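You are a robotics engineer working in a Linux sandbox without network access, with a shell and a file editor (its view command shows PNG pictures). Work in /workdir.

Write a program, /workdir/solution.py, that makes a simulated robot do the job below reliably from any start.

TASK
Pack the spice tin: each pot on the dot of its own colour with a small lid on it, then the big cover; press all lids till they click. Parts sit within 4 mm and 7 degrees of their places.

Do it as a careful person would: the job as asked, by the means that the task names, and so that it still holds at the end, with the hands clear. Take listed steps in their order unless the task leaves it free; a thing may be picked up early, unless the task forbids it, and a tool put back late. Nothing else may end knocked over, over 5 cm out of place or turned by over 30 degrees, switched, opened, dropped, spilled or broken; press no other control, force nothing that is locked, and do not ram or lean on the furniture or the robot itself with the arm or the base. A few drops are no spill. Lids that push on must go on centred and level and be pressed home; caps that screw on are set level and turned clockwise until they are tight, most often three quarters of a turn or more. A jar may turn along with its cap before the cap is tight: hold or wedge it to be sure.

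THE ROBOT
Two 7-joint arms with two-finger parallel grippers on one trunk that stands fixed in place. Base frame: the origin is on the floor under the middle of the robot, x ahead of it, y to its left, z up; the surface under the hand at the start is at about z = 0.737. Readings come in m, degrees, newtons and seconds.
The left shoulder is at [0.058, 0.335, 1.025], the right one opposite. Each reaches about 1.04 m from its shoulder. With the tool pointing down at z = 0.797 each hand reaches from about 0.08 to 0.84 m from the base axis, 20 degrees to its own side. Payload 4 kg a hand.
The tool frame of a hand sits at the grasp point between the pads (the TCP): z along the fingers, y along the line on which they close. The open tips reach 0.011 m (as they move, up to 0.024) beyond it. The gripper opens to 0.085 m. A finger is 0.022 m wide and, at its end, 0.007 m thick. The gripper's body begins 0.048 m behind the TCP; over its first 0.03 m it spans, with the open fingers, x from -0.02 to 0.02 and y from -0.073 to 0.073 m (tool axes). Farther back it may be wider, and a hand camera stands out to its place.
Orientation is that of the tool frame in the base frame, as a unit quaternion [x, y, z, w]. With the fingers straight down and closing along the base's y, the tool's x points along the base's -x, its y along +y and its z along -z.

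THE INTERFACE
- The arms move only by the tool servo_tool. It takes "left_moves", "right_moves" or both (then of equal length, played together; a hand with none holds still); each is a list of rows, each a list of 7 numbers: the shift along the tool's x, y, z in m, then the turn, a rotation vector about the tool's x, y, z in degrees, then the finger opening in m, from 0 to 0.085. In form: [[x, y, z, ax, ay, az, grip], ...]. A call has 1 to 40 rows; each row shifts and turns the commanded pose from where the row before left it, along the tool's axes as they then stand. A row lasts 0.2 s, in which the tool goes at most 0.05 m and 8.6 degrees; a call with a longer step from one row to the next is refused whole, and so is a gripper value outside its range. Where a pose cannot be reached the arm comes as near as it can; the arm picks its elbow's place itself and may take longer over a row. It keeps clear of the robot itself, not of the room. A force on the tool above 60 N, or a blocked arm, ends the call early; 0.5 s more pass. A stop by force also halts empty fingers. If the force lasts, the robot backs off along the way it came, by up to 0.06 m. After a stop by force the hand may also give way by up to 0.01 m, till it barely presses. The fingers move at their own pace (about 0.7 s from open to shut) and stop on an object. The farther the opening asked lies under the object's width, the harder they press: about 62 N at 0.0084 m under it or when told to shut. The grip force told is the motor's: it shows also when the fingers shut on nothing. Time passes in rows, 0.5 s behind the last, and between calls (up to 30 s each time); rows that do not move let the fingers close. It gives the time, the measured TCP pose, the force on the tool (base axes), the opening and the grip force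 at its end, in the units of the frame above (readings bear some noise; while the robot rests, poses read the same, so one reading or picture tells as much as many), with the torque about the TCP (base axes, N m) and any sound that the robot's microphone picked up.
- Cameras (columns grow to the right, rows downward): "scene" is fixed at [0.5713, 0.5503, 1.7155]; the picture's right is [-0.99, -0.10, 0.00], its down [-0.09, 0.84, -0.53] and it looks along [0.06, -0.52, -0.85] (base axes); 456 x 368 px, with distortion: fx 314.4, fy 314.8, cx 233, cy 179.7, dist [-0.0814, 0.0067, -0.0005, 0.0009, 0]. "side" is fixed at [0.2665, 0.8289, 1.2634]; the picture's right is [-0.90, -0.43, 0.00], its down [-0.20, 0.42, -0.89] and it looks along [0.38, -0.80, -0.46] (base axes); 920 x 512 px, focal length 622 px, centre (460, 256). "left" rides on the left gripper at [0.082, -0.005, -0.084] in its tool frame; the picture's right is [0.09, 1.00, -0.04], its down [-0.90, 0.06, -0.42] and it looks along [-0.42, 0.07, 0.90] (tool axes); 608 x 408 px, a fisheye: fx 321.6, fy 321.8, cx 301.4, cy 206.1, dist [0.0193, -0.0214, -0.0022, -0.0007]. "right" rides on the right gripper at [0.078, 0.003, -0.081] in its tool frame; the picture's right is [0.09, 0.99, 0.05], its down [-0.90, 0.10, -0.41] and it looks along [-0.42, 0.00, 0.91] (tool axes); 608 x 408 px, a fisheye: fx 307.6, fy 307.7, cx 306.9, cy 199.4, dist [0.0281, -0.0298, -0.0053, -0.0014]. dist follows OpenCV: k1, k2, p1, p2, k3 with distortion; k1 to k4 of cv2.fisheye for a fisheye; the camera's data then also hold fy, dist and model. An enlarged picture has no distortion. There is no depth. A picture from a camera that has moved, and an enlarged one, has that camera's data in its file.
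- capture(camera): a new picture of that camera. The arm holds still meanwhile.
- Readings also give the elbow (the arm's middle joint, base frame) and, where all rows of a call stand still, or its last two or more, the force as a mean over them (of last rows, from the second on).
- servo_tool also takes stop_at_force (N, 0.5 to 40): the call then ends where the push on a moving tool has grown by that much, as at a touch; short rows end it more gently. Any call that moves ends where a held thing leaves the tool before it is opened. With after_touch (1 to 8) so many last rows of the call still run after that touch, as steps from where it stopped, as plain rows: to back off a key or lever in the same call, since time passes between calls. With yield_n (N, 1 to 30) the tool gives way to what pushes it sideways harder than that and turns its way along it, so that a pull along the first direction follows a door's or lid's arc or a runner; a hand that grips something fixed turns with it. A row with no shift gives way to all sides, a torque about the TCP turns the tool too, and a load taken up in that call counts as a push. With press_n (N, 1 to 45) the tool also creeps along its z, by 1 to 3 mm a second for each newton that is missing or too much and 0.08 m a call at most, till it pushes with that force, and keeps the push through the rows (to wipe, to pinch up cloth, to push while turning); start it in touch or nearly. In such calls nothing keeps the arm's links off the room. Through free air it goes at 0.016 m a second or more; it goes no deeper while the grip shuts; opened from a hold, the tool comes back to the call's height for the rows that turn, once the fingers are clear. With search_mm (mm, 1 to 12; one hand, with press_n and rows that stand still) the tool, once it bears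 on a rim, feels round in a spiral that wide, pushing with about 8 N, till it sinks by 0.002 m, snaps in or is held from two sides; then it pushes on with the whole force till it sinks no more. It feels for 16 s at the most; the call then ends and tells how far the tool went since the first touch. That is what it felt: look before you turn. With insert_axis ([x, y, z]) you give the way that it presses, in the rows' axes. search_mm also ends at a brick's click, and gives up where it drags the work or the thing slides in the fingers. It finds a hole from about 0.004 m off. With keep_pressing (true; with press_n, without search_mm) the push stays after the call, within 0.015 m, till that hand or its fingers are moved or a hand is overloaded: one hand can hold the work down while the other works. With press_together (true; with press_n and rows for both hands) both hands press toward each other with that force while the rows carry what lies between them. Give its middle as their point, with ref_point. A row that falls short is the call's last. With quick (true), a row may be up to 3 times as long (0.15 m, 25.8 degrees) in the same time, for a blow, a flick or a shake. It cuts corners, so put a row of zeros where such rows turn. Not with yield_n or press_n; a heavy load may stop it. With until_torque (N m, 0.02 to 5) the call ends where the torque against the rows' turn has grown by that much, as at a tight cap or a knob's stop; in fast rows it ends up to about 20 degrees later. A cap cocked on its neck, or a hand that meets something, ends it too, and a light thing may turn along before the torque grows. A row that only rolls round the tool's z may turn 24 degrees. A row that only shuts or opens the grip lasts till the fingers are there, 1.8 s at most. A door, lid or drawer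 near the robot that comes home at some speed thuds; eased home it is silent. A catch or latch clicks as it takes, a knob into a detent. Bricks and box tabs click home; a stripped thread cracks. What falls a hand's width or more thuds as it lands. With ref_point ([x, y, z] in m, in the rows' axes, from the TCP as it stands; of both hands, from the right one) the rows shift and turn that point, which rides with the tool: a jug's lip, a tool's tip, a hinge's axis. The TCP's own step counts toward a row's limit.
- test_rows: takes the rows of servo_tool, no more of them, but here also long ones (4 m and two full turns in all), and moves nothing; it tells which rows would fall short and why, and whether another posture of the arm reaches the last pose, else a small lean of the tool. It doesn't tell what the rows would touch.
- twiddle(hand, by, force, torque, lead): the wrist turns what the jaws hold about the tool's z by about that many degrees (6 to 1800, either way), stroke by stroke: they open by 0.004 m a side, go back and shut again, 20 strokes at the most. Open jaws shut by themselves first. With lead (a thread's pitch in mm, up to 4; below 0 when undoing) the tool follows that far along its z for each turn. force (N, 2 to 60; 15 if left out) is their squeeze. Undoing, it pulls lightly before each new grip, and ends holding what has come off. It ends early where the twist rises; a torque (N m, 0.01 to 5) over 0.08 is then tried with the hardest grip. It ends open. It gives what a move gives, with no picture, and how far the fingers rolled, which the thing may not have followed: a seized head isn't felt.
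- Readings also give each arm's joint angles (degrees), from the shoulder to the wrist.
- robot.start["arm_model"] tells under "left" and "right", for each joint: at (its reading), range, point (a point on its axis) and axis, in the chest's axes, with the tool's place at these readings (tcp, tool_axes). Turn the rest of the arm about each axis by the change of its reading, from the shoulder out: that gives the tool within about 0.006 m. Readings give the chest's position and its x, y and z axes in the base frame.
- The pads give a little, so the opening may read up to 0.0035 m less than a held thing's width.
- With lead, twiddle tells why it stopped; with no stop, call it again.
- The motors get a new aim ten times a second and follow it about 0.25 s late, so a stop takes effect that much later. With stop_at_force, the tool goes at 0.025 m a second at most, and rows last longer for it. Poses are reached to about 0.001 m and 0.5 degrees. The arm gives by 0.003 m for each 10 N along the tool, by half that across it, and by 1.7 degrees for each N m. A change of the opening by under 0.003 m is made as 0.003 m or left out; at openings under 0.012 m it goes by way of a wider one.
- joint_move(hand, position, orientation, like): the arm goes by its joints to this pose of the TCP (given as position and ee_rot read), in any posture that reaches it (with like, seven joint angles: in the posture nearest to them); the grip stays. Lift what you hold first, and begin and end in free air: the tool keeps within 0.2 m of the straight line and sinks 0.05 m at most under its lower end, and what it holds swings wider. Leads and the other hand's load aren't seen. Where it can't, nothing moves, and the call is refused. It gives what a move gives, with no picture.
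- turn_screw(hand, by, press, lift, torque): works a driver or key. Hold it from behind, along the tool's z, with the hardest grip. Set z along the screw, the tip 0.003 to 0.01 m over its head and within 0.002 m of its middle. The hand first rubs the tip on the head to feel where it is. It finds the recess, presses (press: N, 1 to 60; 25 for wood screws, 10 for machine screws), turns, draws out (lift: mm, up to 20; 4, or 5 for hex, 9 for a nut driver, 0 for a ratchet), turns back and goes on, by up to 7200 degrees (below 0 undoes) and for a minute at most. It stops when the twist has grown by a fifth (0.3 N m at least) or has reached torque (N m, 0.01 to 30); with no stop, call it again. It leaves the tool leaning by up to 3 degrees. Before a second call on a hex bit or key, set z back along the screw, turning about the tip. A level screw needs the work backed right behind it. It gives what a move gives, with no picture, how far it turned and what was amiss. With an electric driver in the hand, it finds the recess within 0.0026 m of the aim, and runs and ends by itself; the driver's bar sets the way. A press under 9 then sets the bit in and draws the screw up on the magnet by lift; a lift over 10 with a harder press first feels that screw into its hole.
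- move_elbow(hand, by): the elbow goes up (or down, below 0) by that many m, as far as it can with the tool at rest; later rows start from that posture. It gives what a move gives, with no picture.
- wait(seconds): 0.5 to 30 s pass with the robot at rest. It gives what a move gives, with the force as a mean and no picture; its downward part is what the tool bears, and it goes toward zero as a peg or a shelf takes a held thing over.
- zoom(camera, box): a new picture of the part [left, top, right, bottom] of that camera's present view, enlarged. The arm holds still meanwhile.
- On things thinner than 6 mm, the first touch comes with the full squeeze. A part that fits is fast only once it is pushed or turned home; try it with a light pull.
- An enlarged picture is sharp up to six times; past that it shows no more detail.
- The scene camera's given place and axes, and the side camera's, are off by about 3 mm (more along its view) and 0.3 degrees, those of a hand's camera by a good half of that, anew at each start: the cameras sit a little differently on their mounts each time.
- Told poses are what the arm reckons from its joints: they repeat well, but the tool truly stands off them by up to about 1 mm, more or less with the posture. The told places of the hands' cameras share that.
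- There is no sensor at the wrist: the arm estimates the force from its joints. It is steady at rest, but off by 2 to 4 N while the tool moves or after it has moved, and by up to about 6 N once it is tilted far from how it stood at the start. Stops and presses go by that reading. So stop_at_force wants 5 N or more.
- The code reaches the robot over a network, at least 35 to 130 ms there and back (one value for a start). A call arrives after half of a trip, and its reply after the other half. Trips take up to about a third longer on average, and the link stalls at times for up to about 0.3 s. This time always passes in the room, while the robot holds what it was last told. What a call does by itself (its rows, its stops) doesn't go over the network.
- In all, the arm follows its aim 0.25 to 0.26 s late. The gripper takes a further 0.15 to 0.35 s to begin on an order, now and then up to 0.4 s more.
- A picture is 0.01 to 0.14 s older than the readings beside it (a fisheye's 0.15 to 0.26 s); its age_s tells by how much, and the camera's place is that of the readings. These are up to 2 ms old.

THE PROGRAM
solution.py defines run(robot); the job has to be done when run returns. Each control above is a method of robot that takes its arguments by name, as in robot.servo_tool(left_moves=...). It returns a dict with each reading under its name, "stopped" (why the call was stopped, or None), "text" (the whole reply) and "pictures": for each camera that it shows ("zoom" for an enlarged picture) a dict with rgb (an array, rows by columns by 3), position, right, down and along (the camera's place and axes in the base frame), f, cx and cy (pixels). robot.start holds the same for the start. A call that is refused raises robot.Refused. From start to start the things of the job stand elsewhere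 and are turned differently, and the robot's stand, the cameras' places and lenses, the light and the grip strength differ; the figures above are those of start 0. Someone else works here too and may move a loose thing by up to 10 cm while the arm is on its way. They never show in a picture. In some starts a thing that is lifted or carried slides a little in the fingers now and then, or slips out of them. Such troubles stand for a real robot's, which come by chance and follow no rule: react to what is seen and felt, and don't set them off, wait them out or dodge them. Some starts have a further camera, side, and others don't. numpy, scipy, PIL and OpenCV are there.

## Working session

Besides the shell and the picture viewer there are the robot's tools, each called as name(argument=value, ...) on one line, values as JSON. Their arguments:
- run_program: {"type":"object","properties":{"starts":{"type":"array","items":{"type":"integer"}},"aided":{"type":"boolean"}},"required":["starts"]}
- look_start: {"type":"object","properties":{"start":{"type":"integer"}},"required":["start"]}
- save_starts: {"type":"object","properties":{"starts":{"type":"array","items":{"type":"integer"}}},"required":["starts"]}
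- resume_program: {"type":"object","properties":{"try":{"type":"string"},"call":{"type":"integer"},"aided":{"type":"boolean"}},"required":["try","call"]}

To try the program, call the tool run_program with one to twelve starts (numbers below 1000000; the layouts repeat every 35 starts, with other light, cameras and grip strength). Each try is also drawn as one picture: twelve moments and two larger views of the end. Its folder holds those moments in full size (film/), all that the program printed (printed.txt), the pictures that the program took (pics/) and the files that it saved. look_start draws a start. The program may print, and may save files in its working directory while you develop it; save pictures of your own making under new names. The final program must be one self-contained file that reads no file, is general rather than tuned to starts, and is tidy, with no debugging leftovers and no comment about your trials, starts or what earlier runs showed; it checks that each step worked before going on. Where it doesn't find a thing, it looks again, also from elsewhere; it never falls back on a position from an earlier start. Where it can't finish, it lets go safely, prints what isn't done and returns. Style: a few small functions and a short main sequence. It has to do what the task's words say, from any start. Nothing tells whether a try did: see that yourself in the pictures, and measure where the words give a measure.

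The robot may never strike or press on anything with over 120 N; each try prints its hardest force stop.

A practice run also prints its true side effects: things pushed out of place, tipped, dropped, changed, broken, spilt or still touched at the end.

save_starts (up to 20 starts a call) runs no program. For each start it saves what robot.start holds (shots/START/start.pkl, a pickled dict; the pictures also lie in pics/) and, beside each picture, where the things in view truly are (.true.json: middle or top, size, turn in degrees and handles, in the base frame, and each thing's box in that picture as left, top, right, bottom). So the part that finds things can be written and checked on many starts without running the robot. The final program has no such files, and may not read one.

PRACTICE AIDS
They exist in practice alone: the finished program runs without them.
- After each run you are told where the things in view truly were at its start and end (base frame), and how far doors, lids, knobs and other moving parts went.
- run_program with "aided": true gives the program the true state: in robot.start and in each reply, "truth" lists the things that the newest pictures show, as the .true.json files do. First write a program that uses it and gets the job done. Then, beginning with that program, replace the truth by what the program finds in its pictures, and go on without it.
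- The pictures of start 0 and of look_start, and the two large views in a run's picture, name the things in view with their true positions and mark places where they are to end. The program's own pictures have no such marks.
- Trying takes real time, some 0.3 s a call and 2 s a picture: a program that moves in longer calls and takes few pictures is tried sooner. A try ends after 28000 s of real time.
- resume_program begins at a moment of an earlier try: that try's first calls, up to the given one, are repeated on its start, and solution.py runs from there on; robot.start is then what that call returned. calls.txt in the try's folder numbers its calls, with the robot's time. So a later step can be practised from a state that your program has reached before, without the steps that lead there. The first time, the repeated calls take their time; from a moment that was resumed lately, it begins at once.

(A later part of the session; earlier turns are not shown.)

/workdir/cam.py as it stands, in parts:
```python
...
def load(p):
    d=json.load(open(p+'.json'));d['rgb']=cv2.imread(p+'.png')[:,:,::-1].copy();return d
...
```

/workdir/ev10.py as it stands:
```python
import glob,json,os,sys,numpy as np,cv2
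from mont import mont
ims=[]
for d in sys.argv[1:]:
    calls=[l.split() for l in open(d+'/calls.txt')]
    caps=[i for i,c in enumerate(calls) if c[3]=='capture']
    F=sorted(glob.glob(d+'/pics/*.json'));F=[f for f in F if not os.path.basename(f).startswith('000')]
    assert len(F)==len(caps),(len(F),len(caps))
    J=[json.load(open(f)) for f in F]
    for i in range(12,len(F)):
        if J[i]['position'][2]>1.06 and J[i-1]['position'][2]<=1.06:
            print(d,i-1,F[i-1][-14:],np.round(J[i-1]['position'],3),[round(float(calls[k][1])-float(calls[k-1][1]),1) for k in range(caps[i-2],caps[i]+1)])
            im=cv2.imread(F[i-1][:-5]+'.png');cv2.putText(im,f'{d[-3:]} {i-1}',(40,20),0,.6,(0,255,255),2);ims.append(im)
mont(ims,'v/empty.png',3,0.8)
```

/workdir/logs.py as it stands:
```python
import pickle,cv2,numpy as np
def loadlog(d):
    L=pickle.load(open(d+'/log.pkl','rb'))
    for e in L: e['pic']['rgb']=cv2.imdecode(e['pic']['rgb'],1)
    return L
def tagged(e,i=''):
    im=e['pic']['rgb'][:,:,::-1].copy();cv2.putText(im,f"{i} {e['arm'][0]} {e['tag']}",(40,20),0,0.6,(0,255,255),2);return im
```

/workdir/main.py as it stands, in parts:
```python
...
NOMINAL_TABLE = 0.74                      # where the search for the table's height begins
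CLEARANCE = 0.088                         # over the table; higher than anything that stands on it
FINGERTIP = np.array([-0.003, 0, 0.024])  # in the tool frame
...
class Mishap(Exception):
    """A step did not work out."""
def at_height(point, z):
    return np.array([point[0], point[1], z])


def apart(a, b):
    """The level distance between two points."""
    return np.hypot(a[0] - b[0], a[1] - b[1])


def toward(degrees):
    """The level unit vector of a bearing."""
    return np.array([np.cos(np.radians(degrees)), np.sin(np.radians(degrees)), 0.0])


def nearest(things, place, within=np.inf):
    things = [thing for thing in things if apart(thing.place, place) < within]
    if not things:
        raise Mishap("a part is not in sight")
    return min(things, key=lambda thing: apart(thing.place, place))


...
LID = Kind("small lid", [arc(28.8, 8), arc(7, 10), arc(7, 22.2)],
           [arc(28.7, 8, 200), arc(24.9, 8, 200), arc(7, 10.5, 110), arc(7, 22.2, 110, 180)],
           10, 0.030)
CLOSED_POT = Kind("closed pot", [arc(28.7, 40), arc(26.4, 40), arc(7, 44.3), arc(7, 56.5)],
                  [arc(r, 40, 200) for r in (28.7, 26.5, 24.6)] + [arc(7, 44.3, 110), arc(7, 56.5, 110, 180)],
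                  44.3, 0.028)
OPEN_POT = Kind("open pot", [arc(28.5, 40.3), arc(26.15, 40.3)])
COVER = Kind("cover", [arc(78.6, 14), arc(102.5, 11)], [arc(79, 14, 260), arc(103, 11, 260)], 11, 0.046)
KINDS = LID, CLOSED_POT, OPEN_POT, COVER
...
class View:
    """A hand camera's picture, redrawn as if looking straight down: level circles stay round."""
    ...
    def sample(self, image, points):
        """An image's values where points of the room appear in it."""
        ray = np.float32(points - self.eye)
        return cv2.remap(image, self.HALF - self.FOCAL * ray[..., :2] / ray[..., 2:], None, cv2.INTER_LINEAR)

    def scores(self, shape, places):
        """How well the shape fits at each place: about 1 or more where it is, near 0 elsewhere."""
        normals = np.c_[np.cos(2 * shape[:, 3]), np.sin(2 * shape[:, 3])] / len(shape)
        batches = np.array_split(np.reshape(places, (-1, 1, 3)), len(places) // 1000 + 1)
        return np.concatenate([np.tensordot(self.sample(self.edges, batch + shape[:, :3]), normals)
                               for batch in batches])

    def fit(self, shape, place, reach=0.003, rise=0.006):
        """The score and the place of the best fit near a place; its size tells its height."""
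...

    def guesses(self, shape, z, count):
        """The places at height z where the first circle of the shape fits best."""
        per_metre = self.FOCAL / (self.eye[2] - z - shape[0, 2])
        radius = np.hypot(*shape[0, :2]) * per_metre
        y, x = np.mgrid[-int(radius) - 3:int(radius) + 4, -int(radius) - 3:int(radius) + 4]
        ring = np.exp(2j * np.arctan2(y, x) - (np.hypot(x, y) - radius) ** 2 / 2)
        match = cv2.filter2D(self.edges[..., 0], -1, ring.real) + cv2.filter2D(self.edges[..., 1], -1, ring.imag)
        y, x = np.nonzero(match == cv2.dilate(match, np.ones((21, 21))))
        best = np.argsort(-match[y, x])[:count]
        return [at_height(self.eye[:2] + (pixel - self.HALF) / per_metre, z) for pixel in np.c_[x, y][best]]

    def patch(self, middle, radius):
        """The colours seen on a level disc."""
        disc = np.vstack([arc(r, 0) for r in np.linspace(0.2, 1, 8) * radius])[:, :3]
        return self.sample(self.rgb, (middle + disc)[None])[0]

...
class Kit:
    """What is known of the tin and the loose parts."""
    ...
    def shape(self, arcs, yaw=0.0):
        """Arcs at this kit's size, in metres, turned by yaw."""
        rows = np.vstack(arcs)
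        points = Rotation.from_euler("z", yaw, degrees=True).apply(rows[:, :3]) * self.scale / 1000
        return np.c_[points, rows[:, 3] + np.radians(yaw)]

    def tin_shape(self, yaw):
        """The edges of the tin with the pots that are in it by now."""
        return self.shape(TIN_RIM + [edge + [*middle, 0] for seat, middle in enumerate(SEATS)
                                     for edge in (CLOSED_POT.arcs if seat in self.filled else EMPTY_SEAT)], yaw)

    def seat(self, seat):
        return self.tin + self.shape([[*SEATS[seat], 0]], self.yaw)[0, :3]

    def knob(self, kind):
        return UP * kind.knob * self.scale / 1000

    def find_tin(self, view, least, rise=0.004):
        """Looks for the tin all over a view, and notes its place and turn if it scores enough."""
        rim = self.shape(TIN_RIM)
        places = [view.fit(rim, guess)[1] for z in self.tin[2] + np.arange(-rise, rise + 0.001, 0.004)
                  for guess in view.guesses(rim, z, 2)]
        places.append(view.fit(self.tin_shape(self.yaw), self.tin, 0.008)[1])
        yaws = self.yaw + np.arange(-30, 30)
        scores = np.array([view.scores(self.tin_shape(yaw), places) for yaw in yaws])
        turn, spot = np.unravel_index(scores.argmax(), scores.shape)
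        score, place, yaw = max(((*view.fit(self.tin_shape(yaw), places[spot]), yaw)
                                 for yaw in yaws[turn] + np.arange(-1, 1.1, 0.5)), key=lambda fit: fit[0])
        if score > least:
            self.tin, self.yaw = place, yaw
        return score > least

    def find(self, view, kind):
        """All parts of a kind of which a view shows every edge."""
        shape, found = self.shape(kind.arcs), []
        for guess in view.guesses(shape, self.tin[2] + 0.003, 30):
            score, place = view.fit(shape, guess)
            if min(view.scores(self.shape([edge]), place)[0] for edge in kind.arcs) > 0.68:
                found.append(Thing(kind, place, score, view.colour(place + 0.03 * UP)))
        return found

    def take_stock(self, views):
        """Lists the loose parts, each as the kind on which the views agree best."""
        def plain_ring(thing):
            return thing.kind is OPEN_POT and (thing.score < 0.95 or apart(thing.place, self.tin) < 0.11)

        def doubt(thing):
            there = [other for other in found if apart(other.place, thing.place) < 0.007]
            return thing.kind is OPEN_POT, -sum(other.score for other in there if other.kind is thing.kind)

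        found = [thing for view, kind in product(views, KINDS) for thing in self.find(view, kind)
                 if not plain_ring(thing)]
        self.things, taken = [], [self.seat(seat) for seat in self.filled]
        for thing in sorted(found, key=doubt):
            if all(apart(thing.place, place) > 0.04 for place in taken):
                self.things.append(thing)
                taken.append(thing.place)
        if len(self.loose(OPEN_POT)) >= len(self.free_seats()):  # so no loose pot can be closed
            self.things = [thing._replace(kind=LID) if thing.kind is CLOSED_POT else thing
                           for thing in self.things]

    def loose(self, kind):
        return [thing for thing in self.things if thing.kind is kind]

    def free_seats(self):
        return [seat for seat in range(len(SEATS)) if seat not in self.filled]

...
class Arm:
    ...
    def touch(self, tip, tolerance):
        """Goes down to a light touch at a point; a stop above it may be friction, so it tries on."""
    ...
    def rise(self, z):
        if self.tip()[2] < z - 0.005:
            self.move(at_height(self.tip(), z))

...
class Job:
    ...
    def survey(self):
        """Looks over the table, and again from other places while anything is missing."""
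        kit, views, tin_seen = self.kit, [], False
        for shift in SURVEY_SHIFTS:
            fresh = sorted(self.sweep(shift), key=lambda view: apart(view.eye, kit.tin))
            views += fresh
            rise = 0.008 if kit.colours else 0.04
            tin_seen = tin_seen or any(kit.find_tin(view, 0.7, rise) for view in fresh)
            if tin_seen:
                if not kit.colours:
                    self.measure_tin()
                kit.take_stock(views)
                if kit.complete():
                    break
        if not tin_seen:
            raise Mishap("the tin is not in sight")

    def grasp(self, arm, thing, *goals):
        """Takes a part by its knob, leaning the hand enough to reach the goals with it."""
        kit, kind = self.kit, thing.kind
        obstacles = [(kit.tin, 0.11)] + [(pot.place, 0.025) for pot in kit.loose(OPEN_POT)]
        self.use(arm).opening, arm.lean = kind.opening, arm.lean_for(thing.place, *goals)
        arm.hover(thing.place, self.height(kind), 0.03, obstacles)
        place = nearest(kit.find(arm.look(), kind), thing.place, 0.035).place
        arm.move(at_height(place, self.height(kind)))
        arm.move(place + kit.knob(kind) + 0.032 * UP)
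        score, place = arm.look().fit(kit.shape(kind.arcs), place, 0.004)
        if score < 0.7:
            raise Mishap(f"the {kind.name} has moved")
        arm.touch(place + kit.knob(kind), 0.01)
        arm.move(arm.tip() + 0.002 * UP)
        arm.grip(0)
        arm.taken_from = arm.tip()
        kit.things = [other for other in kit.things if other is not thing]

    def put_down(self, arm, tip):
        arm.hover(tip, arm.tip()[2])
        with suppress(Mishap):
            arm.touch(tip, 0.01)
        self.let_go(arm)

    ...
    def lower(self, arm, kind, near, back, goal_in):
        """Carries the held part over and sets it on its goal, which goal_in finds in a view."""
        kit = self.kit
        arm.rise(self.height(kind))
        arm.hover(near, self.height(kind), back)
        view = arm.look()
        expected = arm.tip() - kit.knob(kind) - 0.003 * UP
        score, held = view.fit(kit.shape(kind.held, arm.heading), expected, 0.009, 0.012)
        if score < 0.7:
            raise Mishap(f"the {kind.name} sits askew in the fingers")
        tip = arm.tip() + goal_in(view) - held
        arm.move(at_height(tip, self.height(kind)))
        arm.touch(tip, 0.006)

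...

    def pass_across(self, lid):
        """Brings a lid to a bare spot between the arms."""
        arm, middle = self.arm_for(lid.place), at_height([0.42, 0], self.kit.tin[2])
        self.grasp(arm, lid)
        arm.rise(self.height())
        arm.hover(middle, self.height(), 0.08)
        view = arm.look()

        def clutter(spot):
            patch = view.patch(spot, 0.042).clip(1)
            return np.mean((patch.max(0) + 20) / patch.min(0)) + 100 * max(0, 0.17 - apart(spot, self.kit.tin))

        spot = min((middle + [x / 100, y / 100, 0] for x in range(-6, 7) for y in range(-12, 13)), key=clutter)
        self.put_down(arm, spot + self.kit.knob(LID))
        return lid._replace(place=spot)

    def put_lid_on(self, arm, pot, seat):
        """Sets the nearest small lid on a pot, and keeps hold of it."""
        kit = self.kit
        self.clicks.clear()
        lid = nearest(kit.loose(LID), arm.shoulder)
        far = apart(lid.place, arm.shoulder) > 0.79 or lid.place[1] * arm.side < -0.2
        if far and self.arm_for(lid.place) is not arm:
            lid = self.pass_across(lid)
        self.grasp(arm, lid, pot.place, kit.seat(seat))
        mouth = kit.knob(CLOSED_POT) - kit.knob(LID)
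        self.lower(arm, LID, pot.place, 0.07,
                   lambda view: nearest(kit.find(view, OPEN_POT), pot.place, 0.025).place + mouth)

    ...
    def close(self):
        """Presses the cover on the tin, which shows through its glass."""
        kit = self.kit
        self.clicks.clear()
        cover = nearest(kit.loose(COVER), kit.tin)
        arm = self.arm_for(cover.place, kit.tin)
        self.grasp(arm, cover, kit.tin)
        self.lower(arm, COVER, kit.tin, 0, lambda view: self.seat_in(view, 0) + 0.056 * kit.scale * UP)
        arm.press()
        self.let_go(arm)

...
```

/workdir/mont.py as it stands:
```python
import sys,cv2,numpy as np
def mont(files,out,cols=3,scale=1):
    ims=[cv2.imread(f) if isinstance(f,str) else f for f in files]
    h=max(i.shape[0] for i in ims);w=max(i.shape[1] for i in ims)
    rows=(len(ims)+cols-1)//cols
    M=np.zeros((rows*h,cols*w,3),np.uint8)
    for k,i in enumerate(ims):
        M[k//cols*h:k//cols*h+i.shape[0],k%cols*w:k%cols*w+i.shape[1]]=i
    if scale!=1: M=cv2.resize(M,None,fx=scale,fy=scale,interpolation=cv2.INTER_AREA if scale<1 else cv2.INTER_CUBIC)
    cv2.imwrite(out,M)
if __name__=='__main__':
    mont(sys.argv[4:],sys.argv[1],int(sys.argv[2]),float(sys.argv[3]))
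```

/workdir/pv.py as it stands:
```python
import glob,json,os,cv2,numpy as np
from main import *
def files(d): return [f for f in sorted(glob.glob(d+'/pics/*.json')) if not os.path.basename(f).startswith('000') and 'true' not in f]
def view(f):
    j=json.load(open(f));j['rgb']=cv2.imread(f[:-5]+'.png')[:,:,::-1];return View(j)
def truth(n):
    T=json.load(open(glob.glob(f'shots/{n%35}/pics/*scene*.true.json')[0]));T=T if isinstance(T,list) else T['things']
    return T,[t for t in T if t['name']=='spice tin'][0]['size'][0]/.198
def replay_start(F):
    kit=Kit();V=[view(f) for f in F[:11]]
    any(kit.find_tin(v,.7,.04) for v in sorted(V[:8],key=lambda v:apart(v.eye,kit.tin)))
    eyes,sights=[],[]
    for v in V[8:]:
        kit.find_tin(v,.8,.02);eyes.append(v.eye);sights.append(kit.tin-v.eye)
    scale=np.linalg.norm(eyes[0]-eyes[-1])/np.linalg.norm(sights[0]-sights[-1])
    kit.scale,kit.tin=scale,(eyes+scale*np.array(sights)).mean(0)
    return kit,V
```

```bash
cd /workdir && export OMP_NUM_THREADS=1 OPENBLAS_NUM_THREADS=1 && python - <<'E'
s=open('main.py').read()
def rep(a,b):
    global s
    assert s.count(a)==1,(a,s.count(a))
    s=s.replace(a,b)
a=s.index('    def guesses(self');b=s.index('        y, x = np.nonzero(match')
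s=s[:a]+'''    def ring_match(self, radius):
        """How well a circle of a radius in pixels fits round each pixel."""
        y, x = np.mgrid[-int(radius) - 3:int(radius) + 4, -int(radius) - 3:int(radius) + 4]
        ring = np.exp(2j * np.arctan2(y, x) - (np.hypot(x, y) - radius) ** 2 / 2)
        return cv2.filter2D(self.edges[..., 0], -1, ring.real) + cv2.filter2D(self.edges[..., 1], -1, ring.imag)

    def guesses(self, shape, z, count, rise=0.0):
        """The places where the first circle of the shape fits best, at height z give or take rise."""
        depth = self.eye[2] - z - shape[0, 2]
        per_metre = self.FOCAL / depth
        radius = np.hypot(*shape[0, :2]) * per_metre
        steps = int(radius * rise / depth / 2)
        match = np.max([self.ring_match(radius + 2 * step) for step in range(-steps, steps + 1)], 0)
'''+s[b:]
rep('''        for guess in view.guesses(shape, self.tin[2] + 0.003, 30):
            score, place = view.fit(shape, guess)
''','''        for guess in view.guesses(shape, self.tin[2] + 0.004, 30, HEIGHT_DOUBT):
            score, place = view.fit(shape, guess, rise=HEIGHT_DOUBT)
''')
rep('def find_tin(self, view, least, rise=0.004):','def find_tin(self, view, least, rise=HEIGHT_DOUBT):')
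rep('rise = 0.008 if kit.colours else 0.04','rise = HEIGHT_DOUBT if kit.colours else 0.04')
rep('expected, 0.009, 0.012)','expected, 0.009, HEIGHT_DOUBT)')
rep('self.tin, 0.008)[1])','self.tin, 0.008, HEIGHT_DOUBT)[1])')
rep('arm.touch(place + kit.knob(kind), 0.01)','arm.touch(place + kit.knob(kind), HEIGHT_DOUBT)')
rep('arm.touch(tip, 0.01)','arm.touch(tip, HEIGHT_DOUBT)')
rep('CLEARANCE = ','HEIGHT_DOUBT = 0.012                      # by how much the cameras may disagree on a height\nCLEARANCE = ')
open('main.py','w').write(s)
E
cat > ev11.py <<'E'
# survey replay with z errors: missing / extra things
import sys,importlib
import pv
from pv import files,truth,np,glob,apart,json,cv2
cv2.setNumThreads(1)
import main as M
part=int(sys.argv[1])
for d in sorted(glob.glob('runs/01[689]_*'))[part::2]:
    n=int(d.split('start')[1]);T,s=truth(n);kit,V=pv.replay_start(files(d));z0=kit.tin[2];out=[]
    for dz in (-.008,0,.008):
        kit.tin[2]=z0+dz;kit.take_stock(V[:8]);miss=[];used=set()
        for t in T:
            k={'pot lid':M.LID,'tin cover':M.COVER}.get(t['name'],M.OPEN_POT if t['name'].endswith(' pot') else None)
            if k is None: continue
            m=[i for i,x in enumerate(kit.things) if x.kind is k and apart(x.place,t['centre'])<.012]
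            used|=set(m)
            if not m: miss.append(t['name'])
        extra=[(x.kind.name,np.round(x.place,2).tolist(),round(float(x.score),2)) for i,x in enumerate(kit.things) if i not in used]
        out.append('ok' if not miss and not extra else f'{dz} MISS {miss} EXTRA {extra}')
    print(n,f'{kit.scale/s:.3f}',*out,flush=True)
E
(timeout 570 python ev11.py 0 > t1.txt 2>&1 &  timeout 570 python ev11.py 1 > t2.txt 2>&1; wait); cat t1.txt t2.txt
```

```text
200 0.995 ok ok ok
202 1.008 ok ok ok
204 0.996 ok ok ok
206 1.002 ok ok ok
208 0.999 -0.008 MISS ['pot lid'] EXTRA [('small lid', [0.76, 0.48, 0.73], 1.08)] ok 0.008 MISS [] EXTRA [('cover', [0.67, 0.1, 0.76], 0.71)]
210 0.999 ok ok ok
212 0.996 ok ok ok
214 0.986 ok ok ok
216 0.995 ok ok ok
218 0.991 ok ok ok
220 0.996 ok ok ok
222 0.995 ok 0 MISS ['pot lid'] EXTRA [('small lid', [0.38, 0.21, 0.73], 0.98)] ok
224 0.993 -0.008 MISS ['pot lid'] EXTRA [('small lid', [0.36, -0.34, 0.72], 1.05)] ok 0.008 MISS ['pot lid'] EXTRA []
226 1.002 ok ok ok
228 0.994 ok ok ok
230 1.003 ok ok ok
232 1.000 ok ok ok
234 0.994 ok ok ok
201 1.001 ok ok ok
203 0.996 ok ok ok
205 0.997 -0.008 MISS ['pot lid'] EXTRA [('small lid', [0.34, 0.34, 0.73], 1.0)] ok ok
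207 0.994 ok ok ok
209 1.004 ok ok ok
211 1.001 ok ok ok
213 1.004 -0.008 MISS ['mustard pot'] EXTRA [('open pot', [0.85, 0.22, 0.72], 1.34)] 0 MISS ['mustard pot'] EXTRA [('open pot', [0.84, 0.23, 0.72], 1.32)] ok
215 0.998 ok ok ok
217 0.993 ok ok ok
219 0.996 -0.008 MISS ['mustard pot'] EXTRA [('open pot', [0.76, -0.21, 0.73], 1.34)] ok ok
221 1.000 ok ok ok
223 1.003 ok ok ok
225 0.998 -0.008 MISS ['mustard pot'] EXTRA [('open pot', [0.76, 0.12, 0.73], 1.35)] 0 MISS ['mustard pot'] EXTRA [('open pot', [0.76, 0.13, 0.73], 1.34)] ok
227 0.996 ok ok ok
229 0.997 ok 0 MISS ['pot lid'] EXTRA [('small lid', [0.46, 0.31, 0.73], 1.1)] ok
231 0.993 ok ok ok
233 0.994 ok 0 MISS ['pot lid'] EXTRA [('small lid', [0.41, 0.23, 0.73], 1.04)] ok
235 0.997 ok ok ok
```

```bash
cd /workdir && export OMP_NUM_THREADS=1 OPENBLAS_NUM_THREADS=1 && cat > ev12.py <<'E'
import sys,glob,pickle,collections
from main import *
from logs import loadlog
cv2.setNumThreads(1)
part=int(sys.argv[1]);R=[]
for d in sorted(glob.glob('runs/01[357]_*'))[part::2]:
    L=loadlog(d);seen=collections.Counter()
    s=[t for l in L for t in l['truth'] if t['name']=='spice tin'][0]['size'][0]/.198*.997
    kit=Kit();kit.scale=s
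    for i,l in enumerate(L):
        first=L[i-1]['tag']!=l['tag']
        kind={'grasp small lid':LID,'grasp cover':COVER,'lower small lid':OPEN_POT}.get(l['tag'])
        if not kind or not first: continue
        seen[kind.name]+=1
        if kind is not COVER and seen[kind.name]%2==0: continue
        aim=l['tip']+(.07 if kind is OPEN_POT else .03)*toward(l['heading'])
        c=[t for t in l['truth'] if (t['name'].endswith(' pot') if kind is OPEN_POT else t['name']=={'small lid':'pot lid','cover':'tin cover'}[kind.name])]
        t=min(c,key=lambda t:apart(t['centre'],aim))
        if apart(t['centre'],aim)>.03: continue
        v=View(l['pic']);sh=kit.shape(kind.arcs);p=at_height(t['centre'],t['foot_top_z'][0])
        ref=v.fit(sh,p,.006,.006)[1]
        for rise in (.006,.009,.012):
            for dz in (-15,-12,-9,-6,0,6,9,12,15):
                f=[]
                for g in v.guesses(sh,ref[2]+dz/1000,30,rise if rise>.006 else 0):
                    if apart(g,ref)>.03: continue
                    sc,pl=v.fit(sh,g,rise=rise)
                    if min(v.scores(kit.shape([e]),pl)[0] for e in kind.arcs)>.68: f.append(pl)
                pl=min(f,key=lambda q:apart(q,aim)) if f else None
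                R.append((kind.name,rise,dz,0 if pl is None else 1 if apart(pl,ref)<.0015 and abs(pl[2]-ref[2])<.004 else 2))
pickle.dump(R,open(f'v/R{part}.pkl','wb'))
E
(timeout 570 python ev12.py 0 &  timeout 570 python ev12.py 1; wait); python - <<'E'
import pickle
R=pickle.load(open('v/R0.pkl','rb'))+pickle.load(open('v/R1.pkl','rb'))
for k in sorted({r[0] for r in R}):
    for rise in (.006,.009,.012):
        print(f'{k:10} {rise}',' | '.join(f"{dz}: "+'/'.join(str(sum(r==(k,rise,dz,c) for r in R)) for c in (1,0,2)) for dz in (-15,-12,-9,-6,0,6,9,12,15)))
E
```

```text
cover      0.006 -15: 0/17/5 | -12: 0/14/8 | -9: 14/6/2 | -6: 19/0/3 | 0: 22/0/0 | 6: 22/0/0 | 9: 22/0/0 | 12: 1/14/7 | 15: 0/22/0
cover      0.009 -15: 0/14/8 | -12: 17/4/1 | -9: 22/0/0 | -6: 22/0/0 | 0: 22/0/0 | 6: 22/0/0 | 9: 22/0/0 | 12: 20/2/0 | 15: 0/14/8
cover      0.012 -15: 20/2/0 | -12: 22/0/0 | -9: 22/0/0 | -6: 22/0/0 | 0: 22/0/0 | 6: 22/0/0 | 9: 22/0/0 | 12: 22/0/0 | 15: 22/0/0
open pot   0.006 -15: 0/1/87 | -12: 75/0/13 | -9: 86/0/2 | -6: 88/0/0 | 0: 88/0/0 | 6: 88/0/0 | 9: 88/0/0 | 12: 85/2/1 | 15: 0/35/53
open pot   0.009 -15: 76/0/12 | -12: 86/0/2 | -9: 88/0/0 | -6: 88/0/0 | 0: 88/0/0 | 6: 88/0/0 | 9: 88/0/0 | 12: 85/1/2 | 15: 81/4/3
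open pot   0.012 -15: 86/0/2 | -12: 88/0/0 | -9: 88/0/0 | -6: 88/0/0 | 0: 88/0/0 | 6: 88/0/0 | 9: 88/0/0 | 12: 88/0/0 | 15: 86/1/1
small lid  0.006 -15: 0/0/124 | -12: 124/0/0 | -9: 124/0/0 | -6: 124/0/0 | 0: 124/0/0 | 6: 124/0/0 | 9: 124/0/0 | 12: 124/0/0 | 15: 0/4/120
small lid  0.009 -15: 124/0/0 | -12: 124/0/0 | -9: 124/0/0 | -6: 124/0/0 | 0: 124/0/0 | 6: 124/0/0 | 9: 124/0/0 | 12: 124/0/0 | 15: 124/0/0
small lid  0.012 -15: 124/0/0 | -12: 124/0/0 | -9: 124/0/0 | -6: 124/0/0 | 0: 124/0/0 | 6: 124/0/0 | 9: 124/0/0 | 12: 124/0/0 | 15: 124/0/0
```

```bash
cd /workdir && export OMP_NUM_THREADS=1 OPENBLAS_NUM_THREADS=1 && python - <<'E'
s=open('main.py').read()
def rep(a,b):
    global s
    assert s.count(a)==1,(a,s.count(a))
    s=s.replace(a,b)
rep('def find(self, view, kind):','def find(self, view, kind, rise=HEIGHT_DOUBT):')
rep('30, HEIGHT_DOUBT):','30, rise):')
rep('view.fit(shape, guess, rise=HEIGHT_DOUBT)','view.fit(shape, guess, rise=rise)')
rep('''        found = [thing for view, kind in product(views, KINDS) for thing in self.find(view, kind)
                 if not plain_ring(thing)]
''','''        rise = HEIGHT_DOUBT / 2  # from afar, a part's size tells little of its height
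        found = [thing for view, kind in product(views, KINDS) for thing in self.find(view, kind, rise)
                 if not plain_ring(thing)]
''')
rep('"""Lists the loose parts, each as the kind on which the views agree best."""','"""Lists the loose parts, the surest first, each as the kind on which the views agree best."""')
rep('''        cover = nearest(kit.loose(COVER), kit.tin)
''','''        if not kit.loose(COVER):
            raise Mishap("the cover is missing")
        cover = kit.loose(COVER)[0]
''')
rep('nearest(kit.loose(LID), arm.shoulder)','nearest(kit.loose(LID)[:len(kit.free_seats())], arm.shoulder)')
open('main.py','w').write(s)
E
sed -i 's/(-.008,0,.008)/(-.010,-.005,0,.008)/' ev11.py
cat > ev13.py <<'E'
import sys,glob,pickle,collections
from main import *
from logs import loadlog
cv2.setNumThreads(1)
part=int(sys.argv[1]);R=[];rng=np.random.default_rng(0)
for d in sorted(glob.glob('runs/01[357]_*'))[part::2]:
    L=loadlog(d);seen=collections.Counter()
    for i,l in enumerate(L):
        if l['tag'] not in('lower closed pot','pack','lower cover'): continue
        seen[l['tag']]+=1
        if l['tag']=='pack' and seen['pack']%3!=1: continue
        t=[t for t in l['truth'] if t['name']=='spice tin'][0]
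        kit=Kit();kit.scale=t['size'][0]/.198*.997;p=kit.tin=at_height(t['centre'],t['foot_top_z'][0]);kit.yaw=t['yaw']
        kit.filled=[k for k in range(7) if any(q['name'].endswith(' pot') and apart(q['centre'],kit.seat(k))<.005 and q['centre'][2]<p[2]+.03 for q in l['truth'])]
        v=View(l['pic']);ref=v.fit(kit.tin_shape(kit.yaw),p,.006,.009)[1]
        for dz in (-13,0,13):
            kit.tin=ref+[*rng.normal(0,.003,2),dz/1000];kit.yaw=t['yaw']
            ok=kit.find_tin(v,.38)
            c=0 if not ok else 1 if apart(kit.tin,ref)<.0012 and abs(kit.tin[2]-ref[2])<.003 else 2
            R.append((l['tag'],dz,c))
            if c!=1: print(d,i,l['tag'],dz,ok,np.round((kit.tin-ref)*1000,1),kit.yaw-t['yaw'])
print(sorted(collections.Counter(R).items()))
E
(timeout 570 python ev13.py 0 &  timeout 570 python ev13.py 1; wait) | tail -30
```

```text
[(('lower closed pot', -13, 1), 78), (('lower closed pot', 0, 1), 78), (('lower closed pot', 13, 1), 78), (('lower cover', -13, 1), 11), (('lower cover', 0, 1), 11), (('lower cover', 13, 1), 11), (('pack', -13, 1), 33), (('pack', 0, 1), 33), (('pack', 13, 1), 33)]
[(('lower closed pot', -13, 1), 77), (('lower closed pot', 0, 1), 77), (('lower closed pot', 13, 1), 77), (('lower cover', -13, 1), 11), (('lower cover', 0, 1), 11), (('lower cover', 13, 1), 11), (('pack', -13, 1), 33), (('pack', 0, 1), 33), (('pack', 13, 1), 33)]
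```

```bash
cd /workdir && export OMP_NUM_THREADS=1 OPENBLAS_NUM_THREADS=1 && (timeout 570 python ev11.py 0 > t1.txt 2>&1 &  timeout 570 python ev11.py 1 > t2.txt 2>&1; wait); cat t1.txt t2.txt | grep -c "ok ok ok ok"; cat t1.txt t2.txt | grep -v "ok ok ok ok" | cut -c1-260
```

```text
29
214 0.986 ok ok ok 0.008 MISS [] EXTRA [('open pot', [0.73, 0.29, 0.74], 1.06)]
222 0.995 -0.01 MISS ['pot lid'] EXTRA [('small lid', [0.37, 0.22, 0.73], 1.0)] ok ok ok
224 0.993 -0.01 MISS ['pot lid'] EXTRA [('small lid', [0.36, -0.34, 0.72], 1.05)] -0.005 MISS ['pot lid'] EXTRA [('small lid', [0.36, -0.34, 0.72], 1.05)] ok 0.008 MISS ['pot lid'] EXTRA []
205 0.997 -0.01 MISS ['pot lid'] EXTRA [('small lid', [0.34, 0.34, 0.72], 1.0)] ok ok ok
213 1.004 -0.01 MISS ['mustard pot'] EXTRA [('open pot', [0.85, 0.22, 0.72], 1.33)] ok ok ok
219 0.996 -0.01 MISS ['mustard pot'] EXTRA [('open pot', [0.76, -0.21, 0.73], 1.34)] ok ok ok
225 0.998 -0.01 MISS ['mustard pot'] EXTRA [('open pot', [0.76, 0.12, 0.73], 1.36)] ok ok ok
```

```bash
cd /workdir && sed -i 's/pot.place, 0.025).place + mouth/pot.place, 0.03).place + mouth/' main.py && grep -n "mouth" main.py && sed -i 's/3,0.8)/3,0.6)/' ev10.py && python ev10.py runs/019_start23{0,4} runs/019_start228 | cut -c1-200
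```

```text
517:        mouth = kit.knob(CLOSED_POT) - kit.knob(LID)
519:                   lambda view: nearest(kit.find(view, OPEN_POT), pot.place, 0.03).place + mouth)
runs/019_start230 46 232_right.json [ 0.679 -0.327  0.894] [0.1, 1.5, 1.4, 0.0, 2.5, 1.2, 1.4, 1.6, 2.6, 1.2, 3.0, 1.6, 0.1]
runs/019_start230 60 /285_left.json [ 0.66  -0.031  0.957] [0.1, 2.8, 0.1, 1.4, 3.3, 0.1]
runs/019_start230 73 /327_left.json [0.41  0.026 0.902] [0.0, 1.5, 1.3, 0.1, 2.5, 1.1, 1.6, 1.6, 1.6, 1.4, 2.3, 0.3]
runs/019_start230 88 381_right.json [ 0.841 -0.355  0.893] [0.1, 1.4, 1.4, 0.1, 2.6, 1.1, 1.6, 1.4, 1.2, 1.4, 3.2, 1.6, 0.1]
runs/019_start234 58 /308_left.json [0.552 0.256 0.951] [0.1, 2.4, 1.2, 1.4, 1.6, 1.9, 0.1, 1.3, 2.0, 5.8, 1.2, 1.8, 2.5, 0.1]
runs/019_start228 56 276_right.json [ 0.801 -0.219  0.914] [0.1, 1.4, 1.4, 0.0, 2.8, 1.2, 1.3, 1.5, 1.2, 3.0, 1.6, 0.0]
```

View /workdir/v/empty.png

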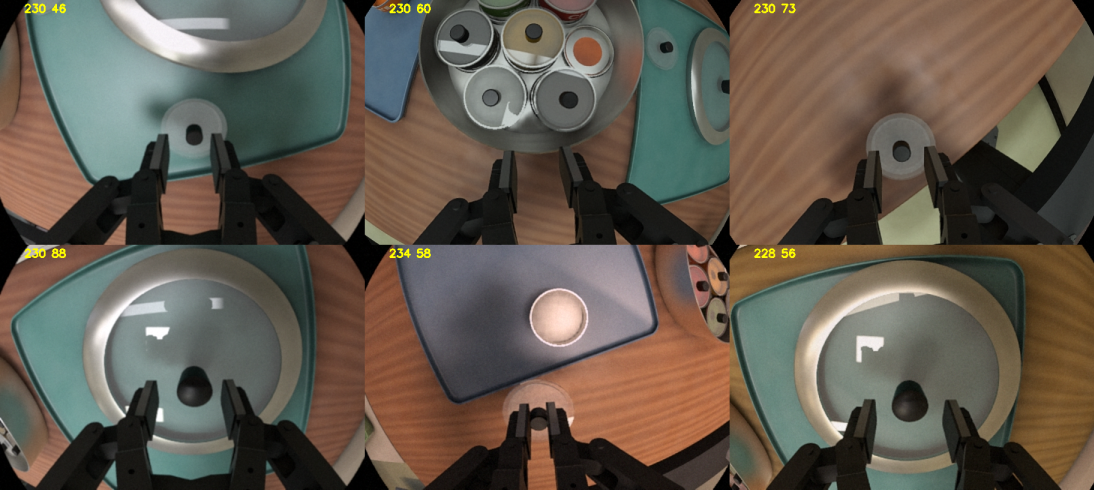

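```bash
cd /workdir && export OMP_NUM_THREADS=1 OPENBLAS_NUM_THREADS=1 && python - <<'E'
from pv import *
from logs import loadlog
from mont import mont
np.set_printoptions(precision=3,suppress=True)
F=files('runs/019_start230');kit,V=replay_start(F)
V=[view(f) for f in F[47:55]]
best=max((max(v.scores(kit.shape(CLOSED_POT.arcs),v.fit(kit.shape(CLOSED_POT.arcs),kit.seat(k),.004)[1])[0] for v in V),k) for k in range(7))
kit.filled=[k for k in range(7) if max(v.fit(kit.shape(CLOSED_POT.arcs),kit.seat(k),.004)[0] for v in V)>.8]
print(kit.filled,kit.tin)
any(kit.find_tin(v,.7) for v in sorted(V,key=lambda v:apart(v.eye,kit.tin)))
kit.take_stock(V)
for t in kit.things: print(t.kind.name,t.place,round(t.score,2),round(apart(t.place,kit.tin),3))
ims=[]
for d in sorted(glob.glob('runs/01[357]_*')):
    P=[l for l in loadlog(d) if l['tag']=='pass_across']
    if not P: continue
    l=P[0];v=View(l['pic']);t=[t for t in l['truth'] if t['name']=='spice tin'][0];tin=at_height(t['centre'],t['foot_top_z'][0]);middle=at_height([.42,0],tin[2])
    def con(spot,r):
        p=v.patch(spot,r).clip(1);return np.mean((p.max(0)+20)/p.min(0))
    S=[middle+[x/100,y/100,0] for x in range(-6,7) for y in range(-12,13)]
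    a=min(S,key=lambda s:con(s,.042)+100*max(0,.17-apart(s,tin)))
    b=min(S,key=lambda s:con(s,.042)+.2*np.log(con(s,.07))+100*max(0,.17-apart(s,tin)))
    y,x=np.mgrid[-.2:.2:200j,-.2:.2:200j]
    im=np.uint8(v.sample(v.rgb,middle+np.dstack([-y,-x,0*x])).clip(0,255))[:,:,::-1].copy()
    for s,c,w in((a,(0,0,255),3),(b,(0,255,0),1)): cv2.circle(im,(int(100-500*(s-middle)[1]),int(100-500*(s-middle)[0])),15,c,w)
    ims.append(im)
mont(ims[:18],'v/a.png',6)
E
```

```text
[0, 1, 2, 3, 4] [ 0.71  -0.019  0.735]
cover [ 0.771 -0.357  0.737] 1.3 0.342
small lid [ 0.769 -0.186  0.733] 1.04 0.176
small lid [ 0.374 -0.068  0.73 ] 0.9 0.342
small lid [ 0.642 -0.039  0.749] 1.05 0.073
open pot [0.779 0.284 0.732] 1.07 0.311
open pot [0.765 0.19  0.738] 1.38 0.216
```

View /workdir/v/a.png

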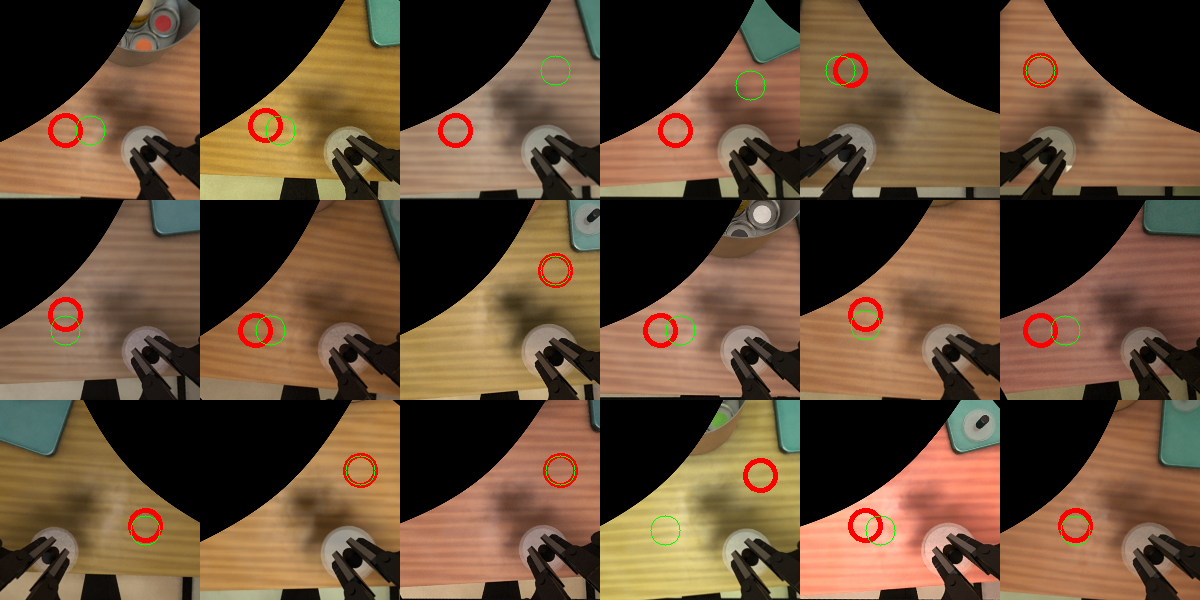

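```bash
cd /workdir && export OMP_NUM_THREADS=1 && python - <<'E'
s=open('main.py').read()
a=s.index('        def plain_ring(thing):');b=s.index('        if len(self.loose(OPEN_POT)) >=')
s=s[:a]+'''        def false(thing):  # a ring on the tin or the leaflet, or a packed pot seen aslant
            ring = thing.kind is OPEN_POT and (thing.score < 0.95 or apart(thing.place, self.tin) < 0.11)
            return ring or any(apart(thing.place, self.seat(seat)) < 0.05 for seat in self.filled)

        def doubt(thing):
            there = [other for other in found if apart(other.place, thing.place) < 0.007]
            return thing.kind is OPEN_POT, -sum(other.score for other in there if other.kind is thing.kind)

        rise = HEIGHT_DOUBT / 2  # from afar, a part's size tells little of its height
        found = [thing for view, kind in product(views, KINDS) for thing in self.find(view, kind, rise)
                 if not false(thing)]
        self.things = []
        for thing in sorted(found, key=doubt):
            if all(apart(thing.place, other.place) > 0.04 for other in self.things):
                self.things.append(thing)
'''+s[b:]
s=s.replace('def false(thing)','def lookalike(thing)').replace('not false(thing)','not lookalike(thing)')
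open('main.py','w').write(s)
E
python - <<'E'
from pv import *
np.set_printoptions(precision=3,suppress=True)
F=files('runs/019_start232');kit,V=replay_start(F);kit.take_stock(V[:8]);print([len(kit.loose(k)) for k in KINDS])
kit.filled=list(range(7));print(kit.find_tin(view(F[57]),.38),kit.tin)
for i in (58,67,76,85,94,103): print([t.place for t in kit.find(view(F[i]),COVER)])
E
cp main.py solution.py; cp main.py main_v4.py
```

```text
[7, 0, 7, 1]
True [0.648 0.009 0.734]
[array([ 0.696, -0.31 ,  0.746])]
[array([ 0.696, -0.309,  0.746])]
[array([ 0.696, -0.311,  0.745])]
[array([ 0.696, -0.309,  0.746])]
[array([ 0.696, -0.31 ,  0.746])]
[array([ 0.696, -0.31 ,  0.745])]
```

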